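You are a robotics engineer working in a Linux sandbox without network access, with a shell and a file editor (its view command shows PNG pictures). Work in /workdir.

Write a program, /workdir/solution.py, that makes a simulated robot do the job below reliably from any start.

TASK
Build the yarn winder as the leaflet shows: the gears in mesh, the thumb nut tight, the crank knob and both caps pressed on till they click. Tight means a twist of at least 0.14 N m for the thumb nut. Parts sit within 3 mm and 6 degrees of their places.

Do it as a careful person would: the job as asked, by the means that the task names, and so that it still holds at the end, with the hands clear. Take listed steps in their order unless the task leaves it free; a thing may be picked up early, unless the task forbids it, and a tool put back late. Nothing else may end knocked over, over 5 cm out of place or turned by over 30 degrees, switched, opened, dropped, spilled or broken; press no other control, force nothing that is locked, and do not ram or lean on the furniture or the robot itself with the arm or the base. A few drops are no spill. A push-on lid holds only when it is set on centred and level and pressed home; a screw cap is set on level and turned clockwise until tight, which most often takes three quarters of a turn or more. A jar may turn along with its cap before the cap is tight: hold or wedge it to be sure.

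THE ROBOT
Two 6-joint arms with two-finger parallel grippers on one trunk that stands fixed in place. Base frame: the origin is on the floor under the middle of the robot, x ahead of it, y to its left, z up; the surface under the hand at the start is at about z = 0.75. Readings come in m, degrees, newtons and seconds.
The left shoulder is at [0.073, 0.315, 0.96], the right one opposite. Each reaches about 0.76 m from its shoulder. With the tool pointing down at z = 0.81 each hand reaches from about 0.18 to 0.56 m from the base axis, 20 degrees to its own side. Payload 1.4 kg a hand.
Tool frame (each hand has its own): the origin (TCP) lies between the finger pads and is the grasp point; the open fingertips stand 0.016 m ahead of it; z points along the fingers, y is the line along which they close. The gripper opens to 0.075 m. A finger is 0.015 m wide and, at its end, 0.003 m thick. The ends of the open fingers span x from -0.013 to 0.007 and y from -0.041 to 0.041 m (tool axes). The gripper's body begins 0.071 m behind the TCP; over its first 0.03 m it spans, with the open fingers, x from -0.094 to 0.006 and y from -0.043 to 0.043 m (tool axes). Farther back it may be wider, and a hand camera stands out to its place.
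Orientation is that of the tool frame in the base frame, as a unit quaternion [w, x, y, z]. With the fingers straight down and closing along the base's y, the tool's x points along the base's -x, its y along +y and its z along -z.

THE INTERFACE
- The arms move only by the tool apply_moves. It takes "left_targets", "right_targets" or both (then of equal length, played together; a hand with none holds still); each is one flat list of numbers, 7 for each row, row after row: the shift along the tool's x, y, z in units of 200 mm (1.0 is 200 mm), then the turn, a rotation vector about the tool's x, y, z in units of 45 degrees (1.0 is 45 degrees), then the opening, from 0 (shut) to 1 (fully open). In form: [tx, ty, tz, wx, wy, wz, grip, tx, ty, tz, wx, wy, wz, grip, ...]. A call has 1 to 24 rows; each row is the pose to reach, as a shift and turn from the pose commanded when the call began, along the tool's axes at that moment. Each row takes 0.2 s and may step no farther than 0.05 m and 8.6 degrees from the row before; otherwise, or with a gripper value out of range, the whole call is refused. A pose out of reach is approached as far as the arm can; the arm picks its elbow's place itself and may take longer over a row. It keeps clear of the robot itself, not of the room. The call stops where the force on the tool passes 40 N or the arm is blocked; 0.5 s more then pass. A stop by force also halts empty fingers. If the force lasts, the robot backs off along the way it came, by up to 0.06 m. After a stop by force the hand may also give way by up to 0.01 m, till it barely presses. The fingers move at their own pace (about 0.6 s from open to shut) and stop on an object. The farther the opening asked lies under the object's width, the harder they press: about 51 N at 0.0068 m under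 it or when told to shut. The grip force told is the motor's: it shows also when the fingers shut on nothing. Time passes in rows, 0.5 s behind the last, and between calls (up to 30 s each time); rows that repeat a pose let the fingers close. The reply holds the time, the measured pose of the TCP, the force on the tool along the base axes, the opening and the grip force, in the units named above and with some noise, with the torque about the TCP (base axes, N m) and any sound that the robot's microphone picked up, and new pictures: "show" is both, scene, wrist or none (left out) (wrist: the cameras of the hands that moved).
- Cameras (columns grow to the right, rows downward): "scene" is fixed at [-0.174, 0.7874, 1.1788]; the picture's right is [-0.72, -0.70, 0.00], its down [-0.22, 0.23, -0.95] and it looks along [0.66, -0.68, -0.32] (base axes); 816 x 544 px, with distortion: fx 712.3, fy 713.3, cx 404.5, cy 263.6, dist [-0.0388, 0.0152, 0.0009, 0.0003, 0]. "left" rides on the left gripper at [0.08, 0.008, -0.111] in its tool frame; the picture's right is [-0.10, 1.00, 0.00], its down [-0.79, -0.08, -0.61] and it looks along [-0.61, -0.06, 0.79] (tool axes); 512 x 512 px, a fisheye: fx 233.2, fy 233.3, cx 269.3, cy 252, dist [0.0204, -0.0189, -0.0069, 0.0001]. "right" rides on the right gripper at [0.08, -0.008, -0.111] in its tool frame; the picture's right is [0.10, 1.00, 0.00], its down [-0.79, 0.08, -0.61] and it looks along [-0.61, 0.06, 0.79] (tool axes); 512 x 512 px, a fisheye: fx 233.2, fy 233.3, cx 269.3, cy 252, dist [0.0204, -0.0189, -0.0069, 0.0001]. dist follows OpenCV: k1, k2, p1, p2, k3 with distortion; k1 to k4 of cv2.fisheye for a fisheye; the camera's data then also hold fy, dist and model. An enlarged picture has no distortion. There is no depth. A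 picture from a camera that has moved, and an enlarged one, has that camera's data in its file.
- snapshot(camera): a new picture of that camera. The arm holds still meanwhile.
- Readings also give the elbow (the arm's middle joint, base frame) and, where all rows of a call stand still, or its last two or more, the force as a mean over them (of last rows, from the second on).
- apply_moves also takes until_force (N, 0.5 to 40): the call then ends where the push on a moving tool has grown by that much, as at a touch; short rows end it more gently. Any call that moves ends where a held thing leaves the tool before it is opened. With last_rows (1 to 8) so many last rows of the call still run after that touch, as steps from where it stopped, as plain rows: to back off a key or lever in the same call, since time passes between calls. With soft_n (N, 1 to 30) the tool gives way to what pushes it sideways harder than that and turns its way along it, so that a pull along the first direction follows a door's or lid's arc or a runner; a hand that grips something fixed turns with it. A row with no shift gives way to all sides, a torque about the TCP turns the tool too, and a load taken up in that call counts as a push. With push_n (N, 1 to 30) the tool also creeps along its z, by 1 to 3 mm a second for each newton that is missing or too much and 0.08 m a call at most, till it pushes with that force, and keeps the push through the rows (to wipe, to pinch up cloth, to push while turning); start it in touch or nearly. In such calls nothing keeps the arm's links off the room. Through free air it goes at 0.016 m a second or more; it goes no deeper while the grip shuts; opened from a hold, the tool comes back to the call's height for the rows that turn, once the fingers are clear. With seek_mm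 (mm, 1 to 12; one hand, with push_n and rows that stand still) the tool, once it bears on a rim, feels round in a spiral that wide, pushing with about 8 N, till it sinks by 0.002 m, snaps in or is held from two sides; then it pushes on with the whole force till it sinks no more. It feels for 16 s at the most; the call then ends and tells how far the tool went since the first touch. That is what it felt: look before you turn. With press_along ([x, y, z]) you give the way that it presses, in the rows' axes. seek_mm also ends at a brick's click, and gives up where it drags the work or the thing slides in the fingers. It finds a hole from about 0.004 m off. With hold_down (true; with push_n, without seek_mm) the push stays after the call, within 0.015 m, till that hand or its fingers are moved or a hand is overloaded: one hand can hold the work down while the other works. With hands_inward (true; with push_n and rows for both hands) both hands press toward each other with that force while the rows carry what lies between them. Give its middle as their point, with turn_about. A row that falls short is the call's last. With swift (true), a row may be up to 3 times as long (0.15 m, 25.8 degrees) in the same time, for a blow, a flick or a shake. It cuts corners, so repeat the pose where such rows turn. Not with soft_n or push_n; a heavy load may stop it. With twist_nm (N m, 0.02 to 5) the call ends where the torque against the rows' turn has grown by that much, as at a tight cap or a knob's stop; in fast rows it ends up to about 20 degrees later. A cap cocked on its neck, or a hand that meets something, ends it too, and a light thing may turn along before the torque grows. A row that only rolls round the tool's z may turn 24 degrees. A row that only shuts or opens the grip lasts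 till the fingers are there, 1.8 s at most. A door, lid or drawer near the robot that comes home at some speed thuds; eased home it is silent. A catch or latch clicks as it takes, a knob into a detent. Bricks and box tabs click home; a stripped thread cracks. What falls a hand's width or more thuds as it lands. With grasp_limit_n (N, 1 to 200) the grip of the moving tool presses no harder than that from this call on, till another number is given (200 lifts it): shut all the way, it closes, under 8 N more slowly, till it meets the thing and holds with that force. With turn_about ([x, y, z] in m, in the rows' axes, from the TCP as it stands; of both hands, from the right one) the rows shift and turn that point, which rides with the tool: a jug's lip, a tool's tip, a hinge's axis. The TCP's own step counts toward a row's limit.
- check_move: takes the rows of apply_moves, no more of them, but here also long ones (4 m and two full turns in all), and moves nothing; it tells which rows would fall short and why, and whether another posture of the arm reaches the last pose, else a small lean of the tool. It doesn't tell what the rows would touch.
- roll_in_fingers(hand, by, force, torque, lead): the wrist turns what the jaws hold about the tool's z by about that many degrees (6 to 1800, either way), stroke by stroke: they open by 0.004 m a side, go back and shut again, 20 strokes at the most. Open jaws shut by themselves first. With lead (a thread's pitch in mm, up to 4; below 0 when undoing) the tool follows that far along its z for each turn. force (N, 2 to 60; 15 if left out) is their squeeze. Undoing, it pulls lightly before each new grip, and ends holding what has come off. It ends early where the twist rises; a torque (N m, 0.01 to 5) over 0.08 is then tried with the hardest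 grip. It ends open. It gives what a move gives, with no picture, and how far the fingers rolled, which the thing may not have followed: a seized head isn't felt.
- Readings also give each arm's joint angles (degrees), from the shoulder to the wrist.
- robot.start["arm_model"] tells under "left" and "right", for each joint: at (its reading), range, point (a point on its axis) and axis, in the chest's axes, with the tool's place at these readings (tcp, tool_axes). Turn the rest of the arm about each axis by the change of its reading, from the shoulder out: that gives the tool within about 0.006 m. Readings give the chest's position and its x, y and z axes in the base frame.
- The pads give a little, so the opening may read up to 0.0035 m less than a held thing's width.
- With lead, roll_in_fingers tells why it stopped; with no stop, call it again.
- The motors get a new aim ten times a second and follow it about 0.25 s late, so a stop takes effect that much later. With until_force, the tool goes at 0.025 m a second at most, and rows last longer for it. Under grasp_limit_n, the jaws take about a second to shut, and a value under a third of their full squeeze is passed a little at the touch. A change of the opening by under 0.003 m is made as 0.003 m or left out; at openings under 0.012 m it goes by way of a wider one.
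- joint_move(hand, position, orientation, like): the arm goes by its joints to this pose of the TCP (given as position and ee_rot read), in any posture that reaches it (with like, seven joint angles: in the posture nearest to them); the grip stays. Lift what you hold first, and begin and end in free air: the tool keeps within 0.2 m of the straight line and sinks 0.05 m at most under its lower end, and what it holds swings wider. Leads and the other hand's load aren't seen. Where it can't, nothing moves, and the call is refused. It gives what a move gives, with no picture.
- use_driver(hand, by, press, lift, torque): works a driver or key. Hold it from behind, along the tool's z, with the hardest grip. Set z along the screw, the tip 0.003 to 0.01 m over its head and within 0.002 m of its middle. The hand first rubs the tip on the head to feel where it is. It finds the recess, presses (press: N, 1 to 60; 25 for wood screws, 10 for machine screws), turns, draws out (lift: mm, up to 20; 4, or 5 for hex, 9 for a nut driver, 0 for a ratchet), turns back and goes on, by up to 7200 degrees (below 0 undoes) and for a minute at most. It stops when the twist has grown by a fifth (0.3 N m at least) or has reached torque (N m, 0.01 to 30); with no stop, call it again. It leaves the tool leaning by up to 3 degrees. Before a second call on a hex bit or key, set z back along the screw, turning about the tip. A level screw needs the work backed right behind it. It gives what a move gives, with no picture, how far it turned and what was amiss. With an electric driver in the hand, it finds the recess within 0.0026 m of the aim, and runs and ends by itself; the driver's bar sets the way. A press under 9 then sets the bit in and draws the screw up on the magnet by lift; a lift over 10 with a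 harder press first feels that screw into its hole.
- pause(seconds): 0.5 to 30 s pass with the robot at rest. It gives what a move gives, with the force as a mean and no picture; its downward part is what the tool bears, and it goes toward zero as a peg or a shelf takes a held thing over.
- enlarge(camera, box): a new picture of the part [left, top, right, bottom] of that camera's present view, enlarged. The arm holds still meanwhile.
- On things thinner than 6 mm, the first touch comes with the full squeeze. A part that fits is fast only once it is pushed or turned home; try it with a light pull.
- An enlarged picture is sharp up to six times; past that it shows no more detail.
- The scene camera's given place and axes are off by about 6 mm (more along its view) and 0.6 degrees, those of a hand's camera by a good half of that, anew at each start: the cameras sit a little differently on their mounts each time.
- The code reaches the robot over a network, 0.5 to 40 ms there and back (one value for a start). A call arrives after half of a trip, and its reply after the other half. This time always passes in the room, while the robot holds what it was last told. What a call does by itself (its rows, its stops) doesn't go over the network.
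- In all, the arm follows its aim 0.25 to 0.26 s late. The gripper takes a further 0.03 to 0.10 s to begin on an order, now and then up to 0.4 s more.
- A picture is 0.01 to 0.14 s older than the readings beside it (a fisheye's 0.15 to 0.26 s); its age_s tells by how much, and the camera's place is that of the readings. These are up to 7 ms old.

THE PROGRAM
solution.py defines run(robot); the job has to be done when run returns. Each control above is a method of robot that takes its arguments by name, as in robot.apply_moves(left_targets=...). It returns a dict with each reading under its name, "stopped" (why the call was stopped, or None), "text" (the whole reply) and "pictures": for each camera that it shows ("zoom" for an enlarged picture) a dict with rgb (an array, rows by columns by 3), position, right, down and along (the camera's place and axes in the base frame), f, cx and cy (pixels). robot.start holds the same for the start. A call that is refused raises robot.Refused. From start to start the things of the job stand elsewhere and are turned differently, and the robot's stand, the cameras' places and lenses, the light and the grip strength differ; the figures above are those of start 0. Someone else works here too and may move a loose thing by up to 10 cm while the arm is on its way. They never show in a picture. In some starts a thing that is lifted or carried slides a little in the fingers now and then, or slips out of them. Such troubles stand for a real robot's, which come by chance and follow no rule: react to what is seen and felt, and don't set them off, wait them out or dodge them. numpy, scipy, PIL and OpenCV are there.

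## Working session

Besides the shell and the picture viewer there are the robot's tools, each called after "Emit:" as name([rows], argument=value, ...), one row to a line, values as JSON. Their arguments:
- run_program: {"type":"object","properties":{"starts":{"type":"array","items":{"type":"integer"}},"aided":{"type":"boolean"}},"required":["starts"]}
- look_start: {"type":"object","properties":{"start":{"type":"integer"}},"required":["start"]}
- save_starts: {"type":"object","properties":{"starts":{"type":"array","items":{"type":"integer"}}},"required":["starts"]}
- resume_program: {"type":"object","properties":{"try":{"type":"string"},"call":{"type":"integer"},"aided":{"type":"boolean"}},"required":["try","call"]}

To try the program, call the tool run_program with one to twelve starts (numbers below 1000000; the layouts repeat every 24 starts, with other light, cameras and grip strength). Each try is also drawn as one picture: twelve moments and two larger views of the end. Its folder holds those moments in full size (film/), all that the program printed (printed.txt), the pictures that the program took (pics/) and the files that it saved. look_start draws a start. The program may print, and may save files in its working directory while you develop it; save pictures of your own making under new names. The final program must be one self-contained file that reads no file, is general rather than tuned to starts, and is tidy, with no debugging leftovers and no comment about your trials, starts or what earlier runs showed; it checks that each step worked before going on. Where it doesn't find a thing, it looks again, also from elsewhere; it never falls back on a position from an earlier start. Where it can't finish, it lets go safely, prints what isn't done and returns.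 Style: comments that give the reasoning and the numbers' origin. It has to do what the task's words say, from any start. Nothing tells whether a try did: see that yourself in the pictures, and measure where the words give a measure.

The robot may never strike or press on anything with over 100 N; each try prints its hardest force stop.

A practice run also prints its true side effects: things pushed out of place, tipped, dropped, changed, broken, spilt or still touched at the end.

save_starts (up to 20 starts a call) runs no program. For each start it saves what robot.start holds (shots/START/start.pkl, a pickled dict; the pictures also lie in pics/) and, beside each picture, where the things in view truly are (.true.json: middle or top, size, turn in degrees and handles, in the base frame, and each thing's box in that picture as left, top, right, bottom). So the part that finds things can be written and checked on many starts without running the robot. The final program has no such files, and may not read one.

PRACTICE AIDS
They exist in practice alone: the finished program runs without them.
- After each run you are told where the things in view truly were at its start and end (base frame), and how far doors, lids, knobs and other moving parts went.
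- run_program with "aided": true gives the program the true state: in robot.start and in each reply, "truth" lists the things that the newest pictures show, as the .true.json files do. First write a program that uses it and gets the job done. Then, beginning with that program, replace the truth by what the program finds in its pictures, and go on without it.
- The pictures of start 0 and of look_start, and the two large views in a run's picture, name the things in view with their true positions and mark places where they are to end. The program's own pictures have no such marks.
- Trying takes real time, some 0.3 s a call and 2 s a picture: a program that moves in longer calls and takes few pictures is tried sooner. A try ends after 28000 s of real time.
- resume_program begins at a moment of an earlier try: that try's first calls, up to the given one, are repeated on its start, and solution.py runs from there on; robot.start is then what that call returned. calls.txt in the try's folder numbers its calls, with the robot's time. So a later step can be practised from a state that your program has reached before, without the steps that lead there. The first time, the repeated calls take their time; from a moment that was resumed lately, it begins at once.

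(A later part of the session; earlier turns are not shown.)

View /workdir/m0.png

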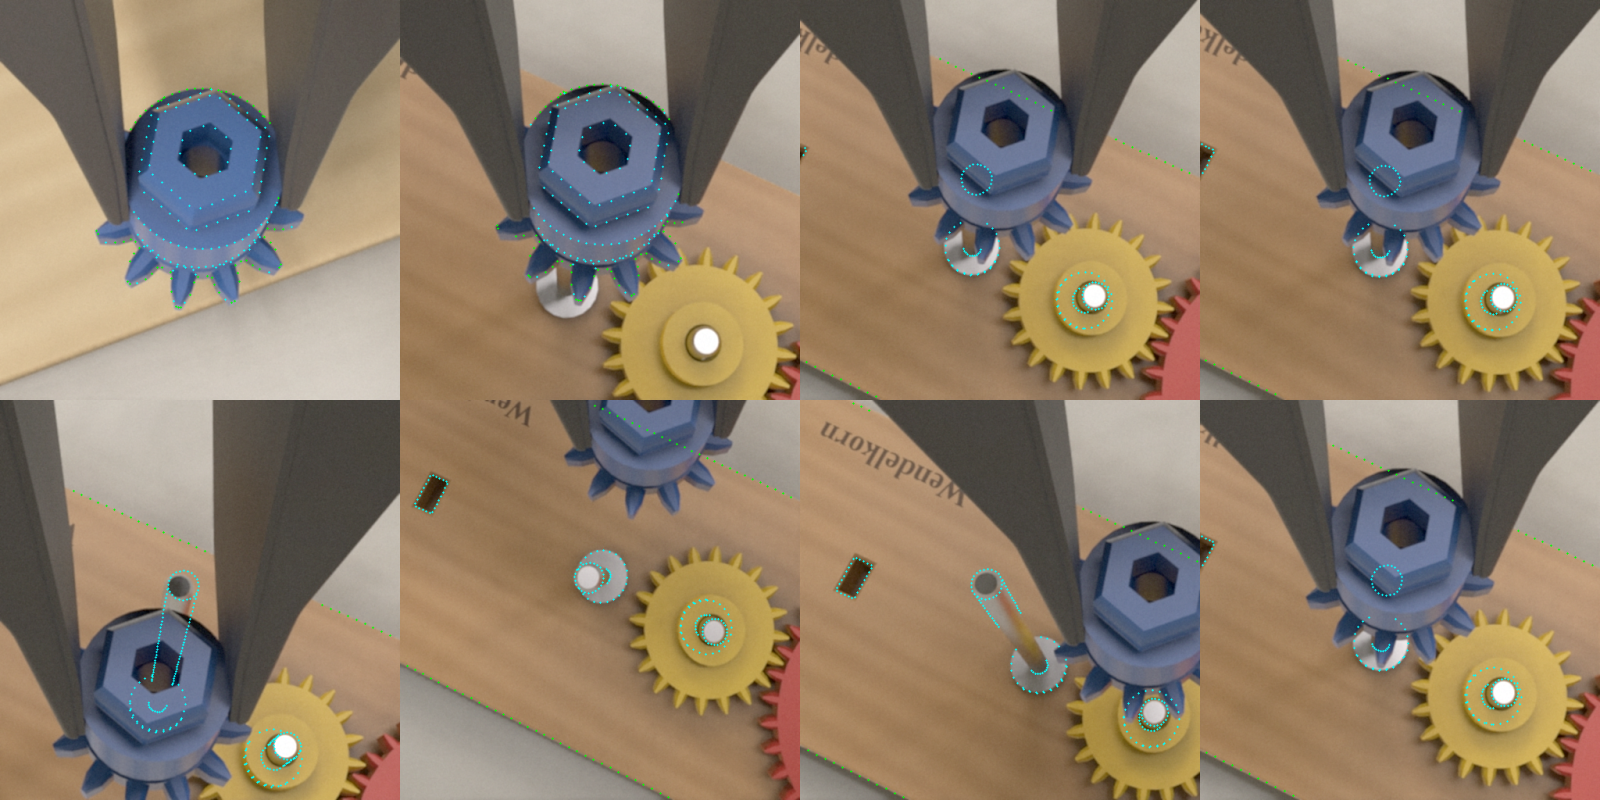

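```bash
cd /workdir && wc -l src/*.py dev/*.py && ls runs | tail -20
```

```text
   123 src/a_head.py
   118 src/b_kin.py
    93 src/c1_shape.py
   235 src/c2_view.py
   190 src/d_models.py
   160 src/f1_survey.py
   157 src/f2_find.py
   207 src/g_arm.py
    99 src/h_plan.py
   207 src/i_bench.py
   297 src/j_job.py
    18 dev/armdev.py
    74 dev/ba.py
     7 dev/build.py
    24 dev/c5.py
    36 dev/cal.py
    19 dev/cam.py
     7 dev/common.py
     2 dev/devglob.py
    13 dev/env.py
    35 dev/exp.py
    51 dev/fitfinger.py
    58 dev/fitparts.py
    34 dev/fitshape.py
    72 dev/hooks.py
    37 dev/kin.py
    16 dev/mksv.py
    12 dev/mont.py
    12 dev/p1.py
    15 dev/p2.py
    22 dev/partfit.py
    22 dev/parts0.py
    20 dev/replay.py
    16 dev/survey_prog.py
     9 dev/t.py
    19 dev/t1.py
    10 dev/t2.py
    30 dev/t3.py
    21 dev/t4.py
     9 dev/t5.py
    33 dev/t6.py
    18 dev/tdiag.py
    28 dev/tfind.py
    33 dev/tplan.py
     6 dev/truth.py
     6 dev/v1.py
    12 dev/v2.py
    17 dev/v3.py
   132 dev/vis.py
  2891 total
025_start15
025_start17
025_start2
025_start22
025_start23
025_start4
025_start5
025_start6
025_start9
026_start3
027_start12
027_start19
027_start3
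027_start8
028_start1
028_start2
028_start3
028_start8
029_start1
030_start1
```

```bash
cd /workdir && cat src/j_job.py
```

```text
# ---------------------------------------------------------------- the job

ATTEMPTS = 6
THREAD = 1.25 * MM  # the pitch of M8


class Job(Bench):

    def seat_stop(self, part):
        T, tolls = self.base.pose @ self.seat(part), 0.
        if part is SMALL:  # only whole teeth keep it in mesh
            tolls = np.where(abs(wrap(part.spins, part.pitch)) < 1e-6, 0, np.inf)
        if part is LARGE:  # its pin should end where an arm can put the knob on, and away from the spindle
            pins = apply(T @ spin(part.spins), np.r_[PIN, 0] * MM)
            reach = np.min([norm((pins - arm.cal.chain.foot)[:, :2]) for arm in self.arms], 0)
            tolls = 15 * (reach - max(reach.min(), .48)).clip(0) + .3 * (1 + np.cos(part.spins))
        return Stop(part, T, self.arms, self.obstacles(part), tolls, (SEATS[part][2] + 18) * MM)

    def spare_stops(self, part):
        return spare_stops(part, self.arms, self.fixtures, self.obstacles(part))

    def sight_held(self, arm, spread):
        """Measure how the part sits in the fingers."""
        part = arm.part
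        view = arm.enlarge(apply(arm.held, part.bulk.hull))
        tool = view.pose @ inv(arm.cal.eye)
        T, share = part.model.fit(tool @ arm.hold, [view], spread, frame=tool @ pose(p=PAD))
        say(' held', mm(inv(tool @ pose(p=PAD)) @ T @ inv(arm.hold) @ pose(p=PAD)), share); shot(view, part.shape, T)  #DBG
        if share < .3:
            raise Trouble('the %s has shifted in the fingers' % part.name)
        arm.hold = inv(tool) @ T

    def grasp(self, part, costs):
        """Take a part by the cheapest hold, after a last look from just above it."""
        side, grip, lean, heading = np.unravel_index(costs.argmin(), costs.shape)
        if costs.min() == np.inf:
            raise Trouble('neither arm can handle the %s as it lies' % part.name)
        arm, hold, width, T = self.arms[side], part.holds[grip, lean, heading], part.widths[grip], self.places[part]
        say('grasp', part.name, arm.name, grip, LEANS[lean] / DEG, costs.min())  #DBG
        arm.grip = (width + JAW_ROOM) / GRIP_MAX
        self.move(arm, backed_off(T @ hold, HOVER))
        view = arm.enlarge(apply(T, part.bulk.hull))
        seen, share = part.model.fit(T, [view], within(2.5, (1, 1, 3)), self.blinds(part))
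        say(' lies', mm(inv(T) @ seen), share); shot(view, part.shape, seen)  #DBG
        if share < .2:
            raise Trouble('the %s is not where it was' % part.name)
        arm.arrive(seen @ hold, 1.2 * MM, HOVER)
        arm.set_grip(0)
        say(' gripped', (arm.tool - seen @ hold)[:3, 3] * 1e3, arm.opening * 1e3, width * 1e3)  #DBG
        if not -4.5 * MM < arm.opening - width < 2 * MM:  # the pads give by up to 3.5 mm
            raise Trouble('the fingers have missed the %s' % part.name)
        # Closing turns the part square to the pads and moves it to the middle between them.
        local, centre = inv(arm.tool) @ seen, apply(hold, PAD)
        turn = turn_onto(local[:3, :3] @ hold[:3, 1], EY) @ local[:3, :3]
        arm.part, arm.width, arm.hold = part, width, pose(turn, apply(local, centre) * [1, 0, 1] - turn @ centre)
        arm.origin = self.places.pop(part)
        return arm

    def let_go(self, arm):
        """Open the fingers, and raise them until nothing is left between them."""
        if arm.part:
            self.places[arm.part] = arm.held
        arm.part = None
        arm.set_grip(arm.opening + JAW_ROOM + 1.5 * MM)
        tools = backed_off(arm.tool, np.arange(HOVER, .16, .01))
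        angles, slack = arm.cal.solve(tools)
        gaps = clearances(arm.balls(angles, 0), self.obstacles()).min(1)
        enough = (gaps > 8 * MM) | np.r_[slack[1:] < -3 * DEG, True]
        arm.glide(tools[enough.argmax()], step=.012, rest=2)

    def set_down(self, arm, T):
        self.move(arm, shifted(T @ inv(arm.hold), 15 * MM * EZ))
        arm.descend(T @ inv(arm.hold), 12 * MM, apply(T, arm.part.shape.middle), 1)
        say(' set down', mm(inv(T) @ arm.held))  #DBG
        self.let_go(arm)

    def fetch(self, part):
        """Take a part by a hold with which it can be put on. Where no such hold is to be had, set it down
        in between: turned, or where the other arm reaches it. Returns the arm and the seat to aim for."""
        for _ in range(5):
            if part not in self.places:
                raise Trouble('the %s is nowhere to be seen' % part.name)
            start, seat = Stop(part, self.places[part], self.arms, self.obstacles(part)), self.seat_stop(part)
            costs, stops = route(part, start, seat, lambda: self.spare_stops(part))
            arm = self.grasp(part, costs)
            arm.glide(shifted(arm.tool, HOVER * EZ), step=.012, rest=2)
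            self.sight_held(arm, within((2, .7, 2), (1.5, 4, 1.5)))
            cost, T, stop = min(((*stop.offer(arm), stop) for stop in stops), key=lambda offer: offer[0] + offer[2].to_go)
            if cost + stop.to_go == np.inf:
                raise Trouble('the %s sits badly in the fingers' % part.name)
            if stop is seat:
                return arm, inv(self.base.pose) @ T
            say(' via', T[:3, 3], T[:3, 2], cost)  #DBG
            self.set_down(arm, T)
            self.find(part)
        raise Trouble('the %s cannot be turned the right way' % part.name)

    def line_up(self, arm, seat, height):
        """Hover the part that high over its seat, and measure both from there. Returns the seat."""
        part, mate = arm.part, MATES.get(arm.part)
        for _ in range(3):
            goal = self.base.pose @ seat @ pose(p=height * EZ) @ inv(arm.hold)
            if norm((arm.tool - goal)[:2, 3]) > .02:
                self.move(arm, goal)
            else:
                arm.descend(goal, 9 * MM)
            self.sight_held(arm, within((2, .5, 2), (1, 4, 1)))
            views = self.sight_base(arm, seat[:3, 3] + (height - 10 * MM) * EZ)
            if mate:  # it may have turned since it was put on
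                T, share = mate.model.fit(self.base.pose @ self.mounted[mate], views, within(.4, (.3, .3, mate.pitch / DEG / 6)), self.blinds(mate))
                say(' mate', mm(inv(self.base.pose @ self.mounted[mate]) @ T), share)  #DBG
                if share > .45:
                    self.mounted[mate] = spin(yaw_of(inv(self.base.pose) @ T), self.mounted[mate][:3, 3])
            # Of the turns in which it fits, take the one nearest to how it hangs.
            seat, repeat = self.seat(part), part.pitch if part is SMALL else part.period
            hangs = yaw_of(inv(self.base.pose @ seat) @ arm.held)
            seat = seat @ spin(hangs - wrap(hangs, repeat) if part in (MEDIUM, SMALL, PLATE, TALL, LOW) else hangs)
            off = untwist(inv(self.base.pose @ seat @ pose(p=height * EZ)) @ arm.held)
            if norm(off[:3]) < 5 * MM and norm(off[3:]) < 3 * DEG:
                break
        return self.base.pose @ seat

    def peck(self, arm, seat, entry):
        """Dab the part on its peg, each time at the likeliest spot that is left, until it sinks.
        The first dab is 3 mm off on purpose: it tells how high the part stays when it misses."""
        over = seat @ pose(p=(entry - 1 * MM) * EZ)
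        cells = grid((-.005, .0051), (-.005, .0051), .25 * MM, 0)
        # The camera judges distance less well than direction.
        along = unit((arm.tool @ arm.cal.eye - seat)[:3, 3] * [1, 1, 0])
        across = np.cross(along, EZ)
        belief = (1 + ((cells @ along / 1.1e-3) ** 2 + (cells @ across / .7e-3) ** 2) / 4) ** -3
        spot, trim, top = 3 * MM * across, np.zeros(3), -3 * MM
        for count in range(25):
            arm.descend(shifted(over @ inv(arm.hold), spot + trim), 9 * MM, over[:3, 3], 2.5)
            off = (arm.held - over)[:3, 3]
            say('   peck along/side/z', np.array([off @ along, off @ across, off[2] - .001]) * 1e3, said(arm))  #DBG
            if off[2] < top - 1.8 * MM:
                return shifted(seat, spot)
            top = max(top, off[2])
            trim -= .8 * (off - spot) * [1, 1, 0]
            if count:
                belief *= 1 - .9 * np.exp(-(norm((cells - off)[..., :2]) / .8e-3) ** 4)
            spot = cells.reshape(-1, 3)[cv2.GaussianBlur(belief, (0, 0), 2).argmax()]
        arm.glide(shifted(over @ inv(arm.hold), 10 * MM * EZ))
        raise Trouble('the %s does not find its peg' % arm.part.name)

    def lower(self, arm, seat, height, force):
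        """Press the part toward that height over its seat. Returns how high it is then."""
        now = (arm.held - seat)[2, 3]
        while True:  # in stages, since the force grows with the way that the part fails to follow
            stage = max(height, now - 20 * MM)
            arm.press(shifted(seat @ inv(arm.hold), np.outer([(now + stage) / 2, stage], EZ)), seat[:3, 3], force)
            now = (arm.held - seat)[2, 3]
            say('   lower', stage * 1e3, force, mm(inv(seat) @ arm.held), said(arm))  #DBG
            if stage == height:
                return now
            if now > stage + 12 * MM:
                raise Trouble('the %s sticks on its way down' % arm.part.name)

    def push_home(self, arm, seat):
        """Bring a part that is on its peg all the way down, and let go of it."""
        part, arm.clicked = arm.part, False
        if part in (MEDIUM, SMALL):  # if its teeth land on those of its mate, try it turned a little
            for turn in np.array([0, 1, -1, 2, -2, 3]) * part.pitch / 6:
                if self.lower(arm, seat @ spin(turn), 5 * MM, 3) < 7 * MM:
                    break
                self.lower(arm, seat @ spin(turn), 16 * MM, 0)
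            seat = seat @ spin(turn)
        if part is NUT:
            self.lower(arm, seat, 7 * MM, 4)
        else:
            for force in range(3, 40 if part in CLICKING else 20, 4):
                height = self.lower(arm, seat, 0, force)
                if arm.clicked if part in CLICKING else height < 1.5 * MM:
                    break
        self.lower(arm, seat, max((arm.held - seat)[2, 3], 0), 0)
        self.let_go(arm)
        if part in CLICKING and not arm.clicked:
            raise Trouble('the %s has not clicked' % part.name)

    def plan_stroke(self):
        """The arm and the hold that can turn the nut furthest in one go, its first heading and its sweep."""
        headings, best = np.arange(0, 360, 10) * DEG, (-np.inf,)
        seat, obstacles = self.base.pose @ self.seat(NUT), self.obstacles(NUT)
        for arm, lean in itertools.product(self.arms, np.arange(-20, 71, 10) * DEG):
            hold = pose(tool_axes(0, lean), 9.5 * MM * EZ) @ pose(p=-PAD)
            costs = pose_costs(arm, seat @ spin(headings) @ hold, NUT.widths[0] + JAW_ROOM, obstacles, HOVER)
            for first, steps in itertools.product(range(36), (3, 6, 9, 12, 15)):
                worth = 2.5 * np.log(steps) - costs[first - np.arange(steps + 1)].max()
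                if worth > best[0]:
                    best = worth, arm, spin(headings[first]) @ hold, steps * 10 * DEG
        if best[0] == -np.inf:
            raise Trouble('neither arm can turn the thumb nut')
        return best[1:]

    def screw(self):
        """Turn the nut down in strokes until it is tight.

        The wrist's springs serve as a torque wrench: turning freely, the tool trails its aim by about
        0.6 degrees, and each further degree is 0.175 N m. Near the end each step leads by only 4 degrees,
        which limits the twist to 0.6 N m; a lag of 2.5 degrees is twice the twist that is asked for."""
        arm, hold, sweep = self.plan_stroke()
        say('screw', arm.name, np.arccos(-hold[2, 2]) / DEG, sweep / DEG)  #DBG
        height = (inv(self.base.pose) @ self.places[NUT] - self.seat(NUT))[2, 3]
        turned, lowest, lag = 0, height, 0

        def tool(angle, lift=0.):
            return self.base.pose @ self.seat(NUT) @ spin(-angle, (height + lift) * EZ) @ hold

        arm.grip = (NUT.widths[0] + JAW_ROOM) / GRIP_MAX
        self.move(arm, tool(0, HOVER))
        for stroke in itertools.count():
            arm.descend(tool(0, 0 if stroke else 12 * MM), 5 * MM)
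            if stroke % 3 == 0:  # the base creeps a little with each stroke
                views = self.sight_base(arm, self.seat(NUT)[:3, 3] + 10 * MM * EZ)
                seat = self.base.pose @ self.seat(NUT)
                T, share = fit_spin(NUT, shifted(seat, height * EZ), views[:1], within((.4, .4, 1.2), (1, 1, 6)), self.blinds(NUT))
                say('  nut', stroke, turned / DEG, height * 1e3, mm(inv(seat) @ T), share, lag / DEG); shot(views[0], NUT.shape, T)  #DBG
                self.places[NUT], height = T, (T - seat)[2, 3]
                if height < lowest - .7 * MM:
                    turned, lowest = 0, height
                if share < .3 or turned > 3 * 360 * DEG:
                    self.let_go(arm)
                    raise Trouble('the thumb nut does not go down')
                arm.arrive(tool(0), 1.2 * MM, 5 * MM if stroke else 12 * MM)
            arm.set_grip(0)
            axis, angle, stalls = (self.base.pose @ self.seat(NUT))[:3, 3], 0, 0
            while angle < sweep - 3 * DEG and stalls < 2:
                step = 4 if lag > 1.3 * DEG or height < .6 * MM else 15 if height < 2.5 * MM else 30
                aim = min(angle + step * DEG, sweep + 1 * DEG)
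                arm.press(tool(np.linspace(angle, aim, 5)[1:]), axis, 5)
                lag = yaw_of(arm.tool @ inv(tool(aim)))
                if height < 1.5 * MM: say('     ', aim / DEG, lag / DEG, said(arm))  #DBG
                angle, stalls = aim - lag, stalls + 1 if lag > 2.5 * DEG else 0
            turned += angle
            height = max(height - THREAD * angle / (2 * np.pi), 0)
            arm.press(tool(angle), axis, 0)
            if stalls == 2:
                return self.let_go(arm)
            arm.set_grip(NUT.widths[0] + JAW_ROOM)
            arm.follow(arm.motors(tool(np.linspace(angle, 0, 20), 4 * MM)))

    def mount(self, part):
        """Put one part in its place, and make sure that it is there."""
        seat = self.base.pose @ self.seat(part)
        if part not in self.places or not self.on_peg(part, self.places[part]):
            arm, seat = self.fetch(part)
            for height in dict.fromkeys(SEATS[part][2:]):
                lined_up = self.line_up(arm, seat, (height + 8) * MM)
                seat = inv(self.base.pose) @ lined_up
            self.push_home(arm, self.peck(arm, lined_up, height * MM))
        elif part is not NUT:  # left there by an attempt that did not get it home
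            arm = self.grasp(part, Stop(part, self.places[part], self.arms, self.obstacles(part)).costs + own_costs(part))
            self.push_home(arm, spin(yaw_of(arm.held), (*arm.held[:2, 3], seat[2, 3])))
        if part is NUT:
            self.screw()
        T = self.inspect(part, level(inv(self.base.pose) @ self.places[part]))
        if T is None or abs((T - self.seat(part))[2, 3]) > 2 * MM:
            raise Trouble('the %s is not in its place' % part.name)
        del self.places[part]
        self.mounted[part] = spin(yaw_of(T), self.seat(part)[:3, 3])

    def on_peg(self, part, T):
        off = (T - self.base.pose @ self.seat(part))[:3, 3]
        return norm(off[:2]) < 4 * MM and off[2] < (SEATS[part][3] - 1) * MM and T[2, 2] > .95

    def free_hands(self):
        """Put down whatever a hand still holds, and take the hands out of the way."""
        for arm in self.arms:
            part = arm.part
            if part and not self.on_peg(part, arm.held):
                off = (arm.held - self.base.pose @ self.seat(part))[:3, 3]
                threaded = SEATS[part][2] * MM - off[2] if norm(off[:2]) < .02 else 0
                arm.glide(shifted(arm.tool, (max(threaded, 0) + 15 * MM) * EZ), step=.012)
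                offers = [stop.offer(arm) for stop in self.spare_stops(part)]
                cost, T = min(offers, key=lambda offer: offer[0], default=(np.inf, None))
                self.set_down(arm, T if cost < np.inf else arm.origin)
            elif part or arm.tool[2, 3] < TABLE + .17:
                self.let_go(arm)
            self.park(arm)

    def build(self):
        """Mount the parts in the leaflet's order. After any mishap, look at the whole table anew."""
        for part in PARTS:
            for attempt in range(ATTEMPTS * (part not in self.mounted)):
                try:
                    if attempt or not self.fixtures:
                        self.free_hands()
                        self.look_around(part)
                    self.mount(part)
                    checkpoint(self, part.name)  #DBG
                    break
                except (Trouble, self.robot.Refused) as trouble:
                    print('While fitting the %s: %s.' % (part.name, trouble))
                    if STRICT: raise  #DBG
            if part not in self.mounted:
                return
```

```bash
cd /workdir && cat src/a_head.py src/b_kin.py src/g_arm.py
```

```text
import itertools

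import cv2
import numpy as np
from scipy.spatial.transform import Rotation

MM = 1e-3
DEG = np.pi / 180
EX, EY, EZ = np.eye(3)
TABLE = 0.75


class Trouble(Exception):
    """A step did not work out; the caller may try it again."""


# ---------------------------------------------------------------- geometry
# Poses are 4 x 4 matrices. Most helpers also take stacks of them.

def norm(v):
    return np.linalg.norm(v, axis=-1)


def unit(v):
    v = np.asarray(v, float)
    return v / (norm(v)[..., None] + 1e-12)


def rot(v):
    v = np.asarray(v, float)
    return Rotation.from_rotvec(v.reshape(-1, 3)).as_matrix().reshape(v.shape + (3,))


def about(axis, angle):
    return rot(np.multiply.outer(angle, axis))


def rotvec(R):
    return Rotation.from_matrix(R.reshape(-1, 3, 3)).as_rotvec().reshape(R.shape[:-1])


def pose(R=np.eye(3), p=(0, 0, 0)):
    p = np.asarray(p, float)
    T = np.zeros(np.broadcast_shapes(R.shape[:-2], p.shape[:-1]) + (4, 4))
    T[..., :3, :3], T[..., :3, 3], T[..., 3, 3] = R, p, 1
    return T


def turned_by(R, v):
    return np.einsum('...ij,...j->...i', R, v)


def inv(T):
    R = np.swapaxes(T[..., :3, :3], -1, -2)
    return pose(R, -turned_by(R, T[..., :3, 3]))


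def apply(T, X):
    """Points X as T places them; a stack of poses gives a stack of point sets."""
    X = np.asarray(X, float)
    shift = T[..., None, :3, 3] if T.ndim > 2 and X.ndim > 1 else T[..., :3, 3]
    return X @ np.swapaxes(T[..., :3, :3], -1, -2) + shift


def twist(d):
    """Pose from a shift (first three numbers) and a rotation vector."""
    d = np.asarray(d, float)
    return pose(rot(d[..., 3:]), d[..., :3])


def untwist(T):
    return np.concatenate([T[..., :3, 3], rotvec(T[..., :3, :3])], -1)


def adjoint(T):
    """Turns a small twist in the frame T into the same twist in the frame that T is given in."""
    R = T[:3, :3]
    return np.block([[R, np.cross(T[:3, 3], R.T).T], [np.zeros((3, 3)), R]])


def shifted(T, d):
    return pose(T[..., :3, :3], T[..., :3, 3] + d)


def spin(angle, p=(0, 0, 0)):
    return pose(about(EZ, angle), p)


def yaw_of(T):
    return np.arctan2(T[1, 0], T[0, 0])


def angle_between(a, b):
    return np.arctan2(norm(np.cross(a, b)), np.sum(np.multiply(a, b), -1))


def turn_onto(a, b):
    """The smallest rotation that takes direction a to direction b."""
    axis = np.cross(a, b)
    if norm(axis) < 1e-6:
        axis = np.cross(a, EX if abs(a[0]) < .9 else EY)
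    return rot(unit(axis) * angle_between(a, b))


def wrap(a, period=2 * np.pi):
    return (a + period / 2) % period - period / 2


def rigid(T):
    """The pose cleaned of rounding errors, which grow quickly when poses are chained."""
    u, _, vt = np.linalg.svd(T[:3, :3])
    return pose(u @ vt, T[:3, 3])


def tool_axes(heading, lean, side=0.0):
    """Fingers down, then leaning forward by lean; the camera trails behind the heading."""
    return about(EZ, heading) @ about(EX, side) @ about(-EY, lean) @ np.diag([-1., 1, -1])


def blend(A, B, s):
    """Poses on the straight way from A to B."""
    R = A[:3, :3] @ about(rotvec(A[:3, :3].T @ B[:3, :3]), s)
    return pose(R, A[:3, 3] + np.multiply.outer(s, B[:3, 3] - A[:3, 3]))
# ---------------------------------------------------------------- the arm's joints

class Chain:
    """An arm as its motors read it.

    Angles count from the pose with the upper arm upright and the tool level and ahead. There the
    joints turn about the base's z, y, y, y, z and x, which allows a closed solution.
    """
    AXES = np.array([EZ, EY, EY, EY, EZ, EX])
    LEVEL = np.array([0, 0, 90, 0, 90, 0])
    TOOL = np.array([[0., 0, 1], [0, 1, 0], [-1, 0, 0]])

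    def __init__(self, start, name):
        model = start['arm_model'][name]
        at, limits, points, axes = (np.array(model[k], float)[[0, 1, 3, 4, 5, 6]]
                                    for k in ('at', 'range', 'point', 'axis'))
        T, origins, signs = pose(p=start['chest position']), [], []
        for i in range(6):
            origins.append(apply(T, points[i]))
            signs.append(np.sign(T[:3, :3] @ axes[i] @ self.AXES[i]))
            R = about(unit(axes[i]), (self.LEVEL[i] - at[i]) * DEG)
            T = T @ pose(R, points[i] - R @ points[i])
        origins[4] = origins[5] = np.r_[origins[4][:2], origins[5][2]]  # the wrist axes meet
        self.foot = origins[0]
        self.links = np.diff(origins + [apply(T, model['tcp'])], axis=0) * [1, 0, 1]
        self.limits = np.sort((limits - self.LEVEL[:, None]) * np.array(signs)[:, None]) * DEG

    def frames(self, angles):
        """The tool's pose, and each joint's place and axis."""
        R, p, places, axes = np.eye(3), self.foot + 0 * angles[..., :1], [], []
        for i in range(6):
            R = R @ about(self.AXES[i], angles[..., i])
            places.append(p)
            axes.append(R @ self.AXES[i])
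            p = p + R @ self.links[i]
        return pose(R @ self.TOOL, p), np.stack(places, -2), np.stack(axes, -2)

    def tool(self, angles):
        return self.frames(angles)[0]

    def solve(self, T):
        R = T[..., :3, :3] @ self.TOOL.T
        wrist = T[..., :3, 3] - R @ self.links[5] - self.foot
        swing = np.arctan2(wrist[..., 1], wrist[..., 0])
        M = about(EZ, -swing) @ R
        pitch = np.arctan2(-M[..., 2, 0], M[..., 0, 0])
        # In the arm's upright plane, as complex numbers.
        first, upper, fore, hand = self.links[:4, 0] + 1j * self.links[:4, 2]
        span = norm(wrist[..., :2]) + 1j * wrist[..., 2] - first - hand * np.exp(-1j * pitch)
        cos = (abs(span) ** 2 - abs(upper) ** 2 - abs(fore) ** 2) / abs(2 * upper * fore)
        elbow = np.arccos(np.clip(cos, -1, 1)) - np.angle(upper / fore)
        shoulder = np.angle((upper + fore * np.exp(-1j * elbow)) / span)
        return np.stack([swing, shoulder, elbow, wrap(pitch - shoulder - elbow),
                         np.arcsin(np.clip(M[..., 1, 0], -1, 1)),
                         np.arctan2(-M[..., 1, 2], M[..., 1, 1])], -1)

    def slack(self, angles):
        """Angle left to the nearest limit. A nearly straight elbow and a wrist bent fully
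        sideways count as limits too: there small moves of the tool need large ones of the joints."""
        upper, fore = self.links[1:3, 0] + 1j * self.links[1:3, 2]
        room = np.minimum(angles - self.limits[:, 0], self.limits[:, 1] - angles).min(-1)
        bend = angles[..., 2] + np.angle(upper / fore)
        return np.minimum(room, np.minimum((bend - 14 * DEG) / 2, 78 * DEG - abs(angles[..., 4])))

    def within_limits(self, angles):
        low, high = self.limits.T + [[2 * DEG], [-2 * DEG]]
        low[2] = -60 * DEG  # keeps the elbow bent by 16 degrees
        return np.clip(angles, low, high)

    def weight_torques(self, angles):
        """Torque of the links' weight on each joint. The masses (kg) are rough guesses: the
        calibration scales each torque anyway."""
        T, P, A = self.frames(angles)
        lumps = [(1.0, (P[..., 1, :] + P[..., 2, :]) / 2, 2), (1.0, (P[..., 2, :] + P[..., 3, :]) / 2, 3),
                 (0.4, P[..., 4, :], 4), (0.9, apply(T, [-.04, 0, -.125]), 6)]
        return sum((np.cross(place[..., None, :] - P, -9.8 * mass * EZ) * A).sum(-1) * (np.arange(6) < n)
                   for mass, place, n in lumps)


class Calibration:
    """How the true arm differs from its readings: an offset and a give under load at each joint,
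    a shift and tilt of the arm's foot, and one of the camera on its mount."""
    SPREAD = np.r_[[3 * DEG] * 6, 1e-6, [.5 * DEG] * 4, 1e-6,
                   [20 * MM] * 3, [.7 * DEG] * 3, [3 * MM] * 3, [.4 * DEG] * 3]

    def __init__(self, chain, mount):
        self.chain, self.x = chain, np.zeros(len(self.SPREAD))
        self.mount = mount  # the camera in the tool's frame, as told
        self.eye = mount    # the same as measured on the fingers

    def errors(self, angles, x):
        foot = pose(p=self.chain.foot)
        return (x[..., :6] + x[..., 6:12] * self.chain.weight_torques(angles),
                foot @ twist(x[..., 12:18]) @ inv(foot), self.mount @ twist(x[..., 18:]))

    def camera(self, told, x=None):
        """True pose of the camera from the pose that came with its picture."""
        angles = self.chain.solve(told @ inv(self.mount))
        give, foot, mount = self.errors(angles, self.x if x is None else x)
        return foot @ self.chain.tool(angles + give) @ mount

    def tool(self, angles):
        give, foot, mount = self.errors(angles, self.x)
        return foot @ self.chain.tool(angles + give) @ mount @ inv(self.eye)

    def joints(self, angles):
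        """The true place and axis of each joint."""
        give, foot, _ = self.errors(angles, self.x)
        _, places, axes = self.chain.frames(angles + give)
        return apply(foot, places), axes @ foot[:3, :3].T

    def solve(self, T):
        """The readings at which the tool truly is at T, and their slack."""
        _, foot, mount = self.errors(np.zeros(6), self.x)
        true = self.chain.solve(inv(foot) @ T @ self.eye @ inv(mount))
        angles = true - self.errors(true, self.x)[0]
        angles = true - self.errors(angles, self.x)[0]
        return angles, np.minimum(self.chain.slack(angles), self.chain.slack(true))
# ---------------------------------------------------------------- moving an arm

# Each joint is a spring between its aim and its reading, with dry friction. Both were measured
# by comparing aims, readings and the reported forces.
STIFFNESS = np.array([80, 80, 80, 10, 10, 10])            # N m per radian
FRICTION = np.array([.15, .35, .2, .35, .25, .2]) * DEG  # how far each joint trails its aim
SWING = np.array([.45, 0, 0, 0, -.4, .3]) * DEG  # takes up the play of the joints that a vertical move leaves idle


def clearances(balls, obstacles):
    """For each set of balls: the least gap to the table and to each obstacle, up to 30 mm."""
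    centres, radii = balls[..., :3].astype(np.float32), balls[..., 3].astype(np.float32)
    low, high = (centres - radii[..., None]).min((0, 1)), (centres + radii[..., None]).max((0, 1))
    gaps = [(centres[..., 2] - radii).min(1) - FLOOR]
    for shape, T in obstacles:
        corners = apply(T, shape.hull)
        if np.maximum(low - corners.max(0), corners.min(0) - high).max() < .03:
            X = apply(inv(T).astype(np.float32), centres)
            near = (abs(X - shape.middle) - (shape.high - shape.middle)).max(-1) - radii < .03
            gap = np.full(radii.shape, .03)
            gap[near] = shape.distance(X[near]) - radii[near]
            gaps.append(gap.min(1))
    return np.minimum(gaps, .03).T


def placed_balls(T, balls):
    X = apply(T, balls[:, :3])
    return np.concatenate([X, np.broadcast_to(balls[:, 3:], X.shape[:-1] + (1,))], -1)


def backed_off(tools, distance):
    """The tool raised in the plane of its fingers, so that they slide along what lies between them."""
    y = tools[..., :3, 1]
    return shifted(tools, np.asarray(distance)[..., None] * unit(EZ - y[..., 2:] * y))


def paced(aims, start, step=.035):
    """Evenly spaced poses along the aims, at most step metres and 6.5 degrees apart."""
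    aims = np.concatenate([[start], aims])
    moves = untwist(inv(aims[:-1]) @ aims[1:])
    lengths = np.maximum(norm(moves[:, :3]) / step, norm(moves[:, 3:]) / (6.5 * DEG)) + 1e-6
    ends = np.cumsum(lengths)
    marks = np.linspace(0, ends[-1], int(ends[-1]) + 2)[1:]
    return [blend(aims[k], aims[k + 1], 1 - (ends[k] - mark) / lengths[k]) for mark, k in zip(marks, np.searchsorted(ends, marks))]


class Arm:
    """One arm. read and aim are poses as the motors count them; all others are true poses."""

    def __init__(self, robot, name):
        self.robot, self.name, self.side = robot, name, 1 if name == 'left' else -1
        self.clicked = False
        self.note(robot.start)
        self.aim, self.grip = self.read, 1.
        told = View(robot.start['pictures'][name]).told
        self.cal = Calibration(Chain(robot.start, name), inv(self.read) @ told)
        self.white = np.ones(3)
        self.part = self.hold = self.width = None  # what it holds, its pose in the tool's frame, its width there
        self.origin = None  # where it took that from
        self.astray = False

    def note(self, reply):
        w, x, y, z = reply[self.name + '_ee_rot']
        self.read = pose(Rotation.from_quat([x, y, z, w]).as_matrix(), reply[self.name + '_position'])
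        self.opening = reply[self.name + '_opening']
        self.clicked |= 'snap' in reply['text'] or 'click' in reply['text']
        self.reply = reply

    @property
    def angles(self):
        return self.cal.chain.solve(self.read)

    @property
    def tool(self):
        return self.cal.tool(self.angles)

    @property
    def held(self):
        return self.tool @ self.hold

    def motors(self, T):
        return self.cal.chain.tool(self.cal.solve(T)[0])

    def balls(self, angles, opening):
        """Balls that fill the hand and the forearm at each set of joint angles."""
        places, axes = self.cal.joints(angles)
        wrist = places[:, 4:5] + axes[:, 4:5] * np.array([0, .03, .055])[:, None]
        forearm = places[:, 3:4] + (places[:, 2:3] - places[:, 3:4]) * np.linspace(0, 1, 7)[:, None]
        links = np.concatenate([wrist, forearm], 1)
        return np.concatenate([placed_balls(self.cal.tool(angles), hand_balls(opening)),
                               np.dstack([links, np.full(links.shape[:2], .045)])], 1)

    def play(self, aims):
        """Send the aims as rows."""
        for first in range(0, len(aims), 24):
            chunk = np.array(aims[first:first + 24])
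            rows = np.c_[untwist(inv(self.aim) @ chunk) / np.repeat([.2, 45 * DEG], 3), np.full(len(chunk), self.grip)]
            self.note(self.robot.apply_moves(**{self.name + '_targets': rows.ravel().tolist()}))
            if self.reply['stopped']:
                self.aim, self.astray = self.read, True
                raise Trouble('the %s arm stopped: %s' % (self.name, self.reply['stopped']))
            self.aim = chunk[-1]
            if self.part and self.opening < self.width / 2:
                part, self.part = self.part, None
                raise Trouble('the %s has slipped out' % part.name)

    def follow(self, aims, step=.02, rest=1):
        """Go through the aims in rows of at most step metres and 7 degrees, then rest a few rows."""
        self.play(paced(aims, self.aim, step) + [aims[-1]] * rest)

    def rejoin(self):
        """After a stop the commanded pose is known only roughly; a move by the joints sets it anew."""
        x, y, z, w = Rotation.from_matrix(self.aim[:3, :3]).as_quat()
        self.note(self.robot.joint_move(hand=self.name, position=self.aim[:3, 3].tolist(), orientation=[w, x, y, z],
                                        like=self.reply[self.name + '_joint angles']))
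        self.astray = False

    def glide(self, T, **options):
        """A short straight move. Friction stops each joint a little early, so the aim goes that much further."""
        goal = self.cal.solve(T)[0]
        lead = FRICTION * np.clip((goal - self.angles) / (.08 * DEG), -1, 1)
        self.follow([self.cal.chain.tool(goal + lead)], **options)

    def descend(self, T, height, point=None, force=0., step=.012):
        """Come straight down on T from that height. Each joint arrives from the same side every
        time, so friction and play leave the same error every time, and a second try can allow for it."""
        top, over, end = self.cal.solve(backed_off(T, [height, height - 3 * MM, 0]))[0]
        lead = FRICTION * np.where(SWING, np.sign(SWING), np.sign(end - over))
        aims = self.cal.chain.tool(np.array([top - lead - SWING, over + lead, end + lead]))
        rows = paced(aims[:1], self.aim, step) + [aims[0]] + paced(aims[1:], aims[0], .004) + [aims[2]]
        if force:
            rows += paced([self.cal.chain.tool(end + lead + self.load(end, point, force))], aims[2], .003)
        self.play(rows + rows[-1:])

    def arrive(self, T, within, height=12 * MM):
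        goal = T
        for _ in range(4):
            self.descend(goal, height)
            off = (self.tool - T)[:3, 3]
            if norm(off) < within:
                break
            goal = shifted(goal, -.8 * off.clip(-3 * MM, 3 * MM))
        return norm(off)

    def load(self, angles, point, force):
        """How far the aim has to lead each joint for the tool to press straight down through point."""
        places, axes = self.cal.joints(angles)
        return -force * np.cross(axes, point - places)[:, 2] / STIFFNESS

    def press(self, tools, point, force):
        """Go through one pose or several, pressing down with that force."""
        angles = self.cal.solve(np.reshape(tools, (-1, 4, 4)))[0]
        self.follow([self.cal.chain.tool(a + self.load(a, point, force)) for a in angles], .008, rest=2)

    def set_grip(self, opening):
        self.grip = float(np.clip(opening / GRIP_MAX, 0, 1))
        self.play([self.aim] * 4)

    def view(self, picture):
        view = View(picture)
        view.pose, view.white = self.cal.camera(view.told), self.white
        view.own = [(shape, inv(self.cal.eye)) for shape in (PALM, fingers(self.opening))]
        return view

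    def snapshot(self):
        self.wide = self.view(self.robot.snapshot(camera=self.name)['pictures'][self.name])
        return self.wide

    def enlarge(self, points):
        """An enlarged picture that takes in the points, if they are in the camera's field."""
        u = self.wide.pixel(apply(inv(self.tool @ self.cal.eye), points))
        middle, half = (u.min(0) + u.max(0)) / 2, np.clip(np.ptp(u, axis=0).max() / 2 + 6, 43, 130)
        box = np.clip(middle, half, 511 - half) + half * np.array([[-1], [1]])
        return self.view(self.robot.enlarge(camera=self.name, box=[int(v) for v in box.ravel()])['pictures']['zoom'])

    def measure_eye(self):
        """Find where the camera sits relative to the fingers, from a picture of them."""
        view = self.enlarge(apply(self.tool, np.array([(0, -40, 16), (0, 40, 16), (0, 0, -40)]) * MM))
        view.own = []
        guess = self.cal.mount @ twist(self.cal.x[18:])
        T, _ = Model(fingers(self.opening, 2), 'black').fit(view.pose @ inv(guess), [view], within(2, .25), frame=view.pose)
        self.cal.eye = inv(T) @ view.pose

    def travel(self, goal, obstacles):
        """Go up, across and down to a pose in free air. The way is kept as low as the obstacles
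        allow, so that a part which slips out does not fall far."""
        def vertical(T, top):
            rises = np.linspace(0, top - T[2, 3], int((top - T[2, 3]) / .015) + 2)
            angles = self.cal.solve(shifted(T, np.outer(rises, EZ)))[0]
            return self.cal.chain.within_limits(angles)

        ways = []
        for extra in np.arange(0, .25, .02):
            top = max(self.tool[2, 3], goal[2, 3]) + extra
            up, down = vertical(self.tool, top), vertical(goal, top)[::-1]
            count = int(abs(up[-1] - down[0]) @ [.6, .6, .5, .3, .25, .13] / .015) + 2
            way = np.r_[up, np.linspace(up[-1], down[0], count), down]
            more = (placed_balls(self.cal.tool(way) @ self.hold, self.part.balls) if self.part
                    else self.balls(way, self.grip * GRIP_MAX))
            gaps = clearances(np.concatenate([self.balls(way, self.opening), more], 1), obstacles).min(1)
            if gaps.min() > min(gaps[0] - 2 * MM, gaps[-1] - 2 * MM, 6 * MM):
                ways.append((((1 - gaps / .025).clip(0) ** 2).sum() + 25 * extra, extra, way))
                if ways[-1][0] < 25 * (extra + .02):
                    break
        if not ways:
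            raise Trouble('no clear way for the %s arm' % self.name)
        self.play(paced(self.cal.chain.tool(min(ways, key=lambda way: way[:2])[2]), self.aim) + [self.motors(goal)] * 2)
```

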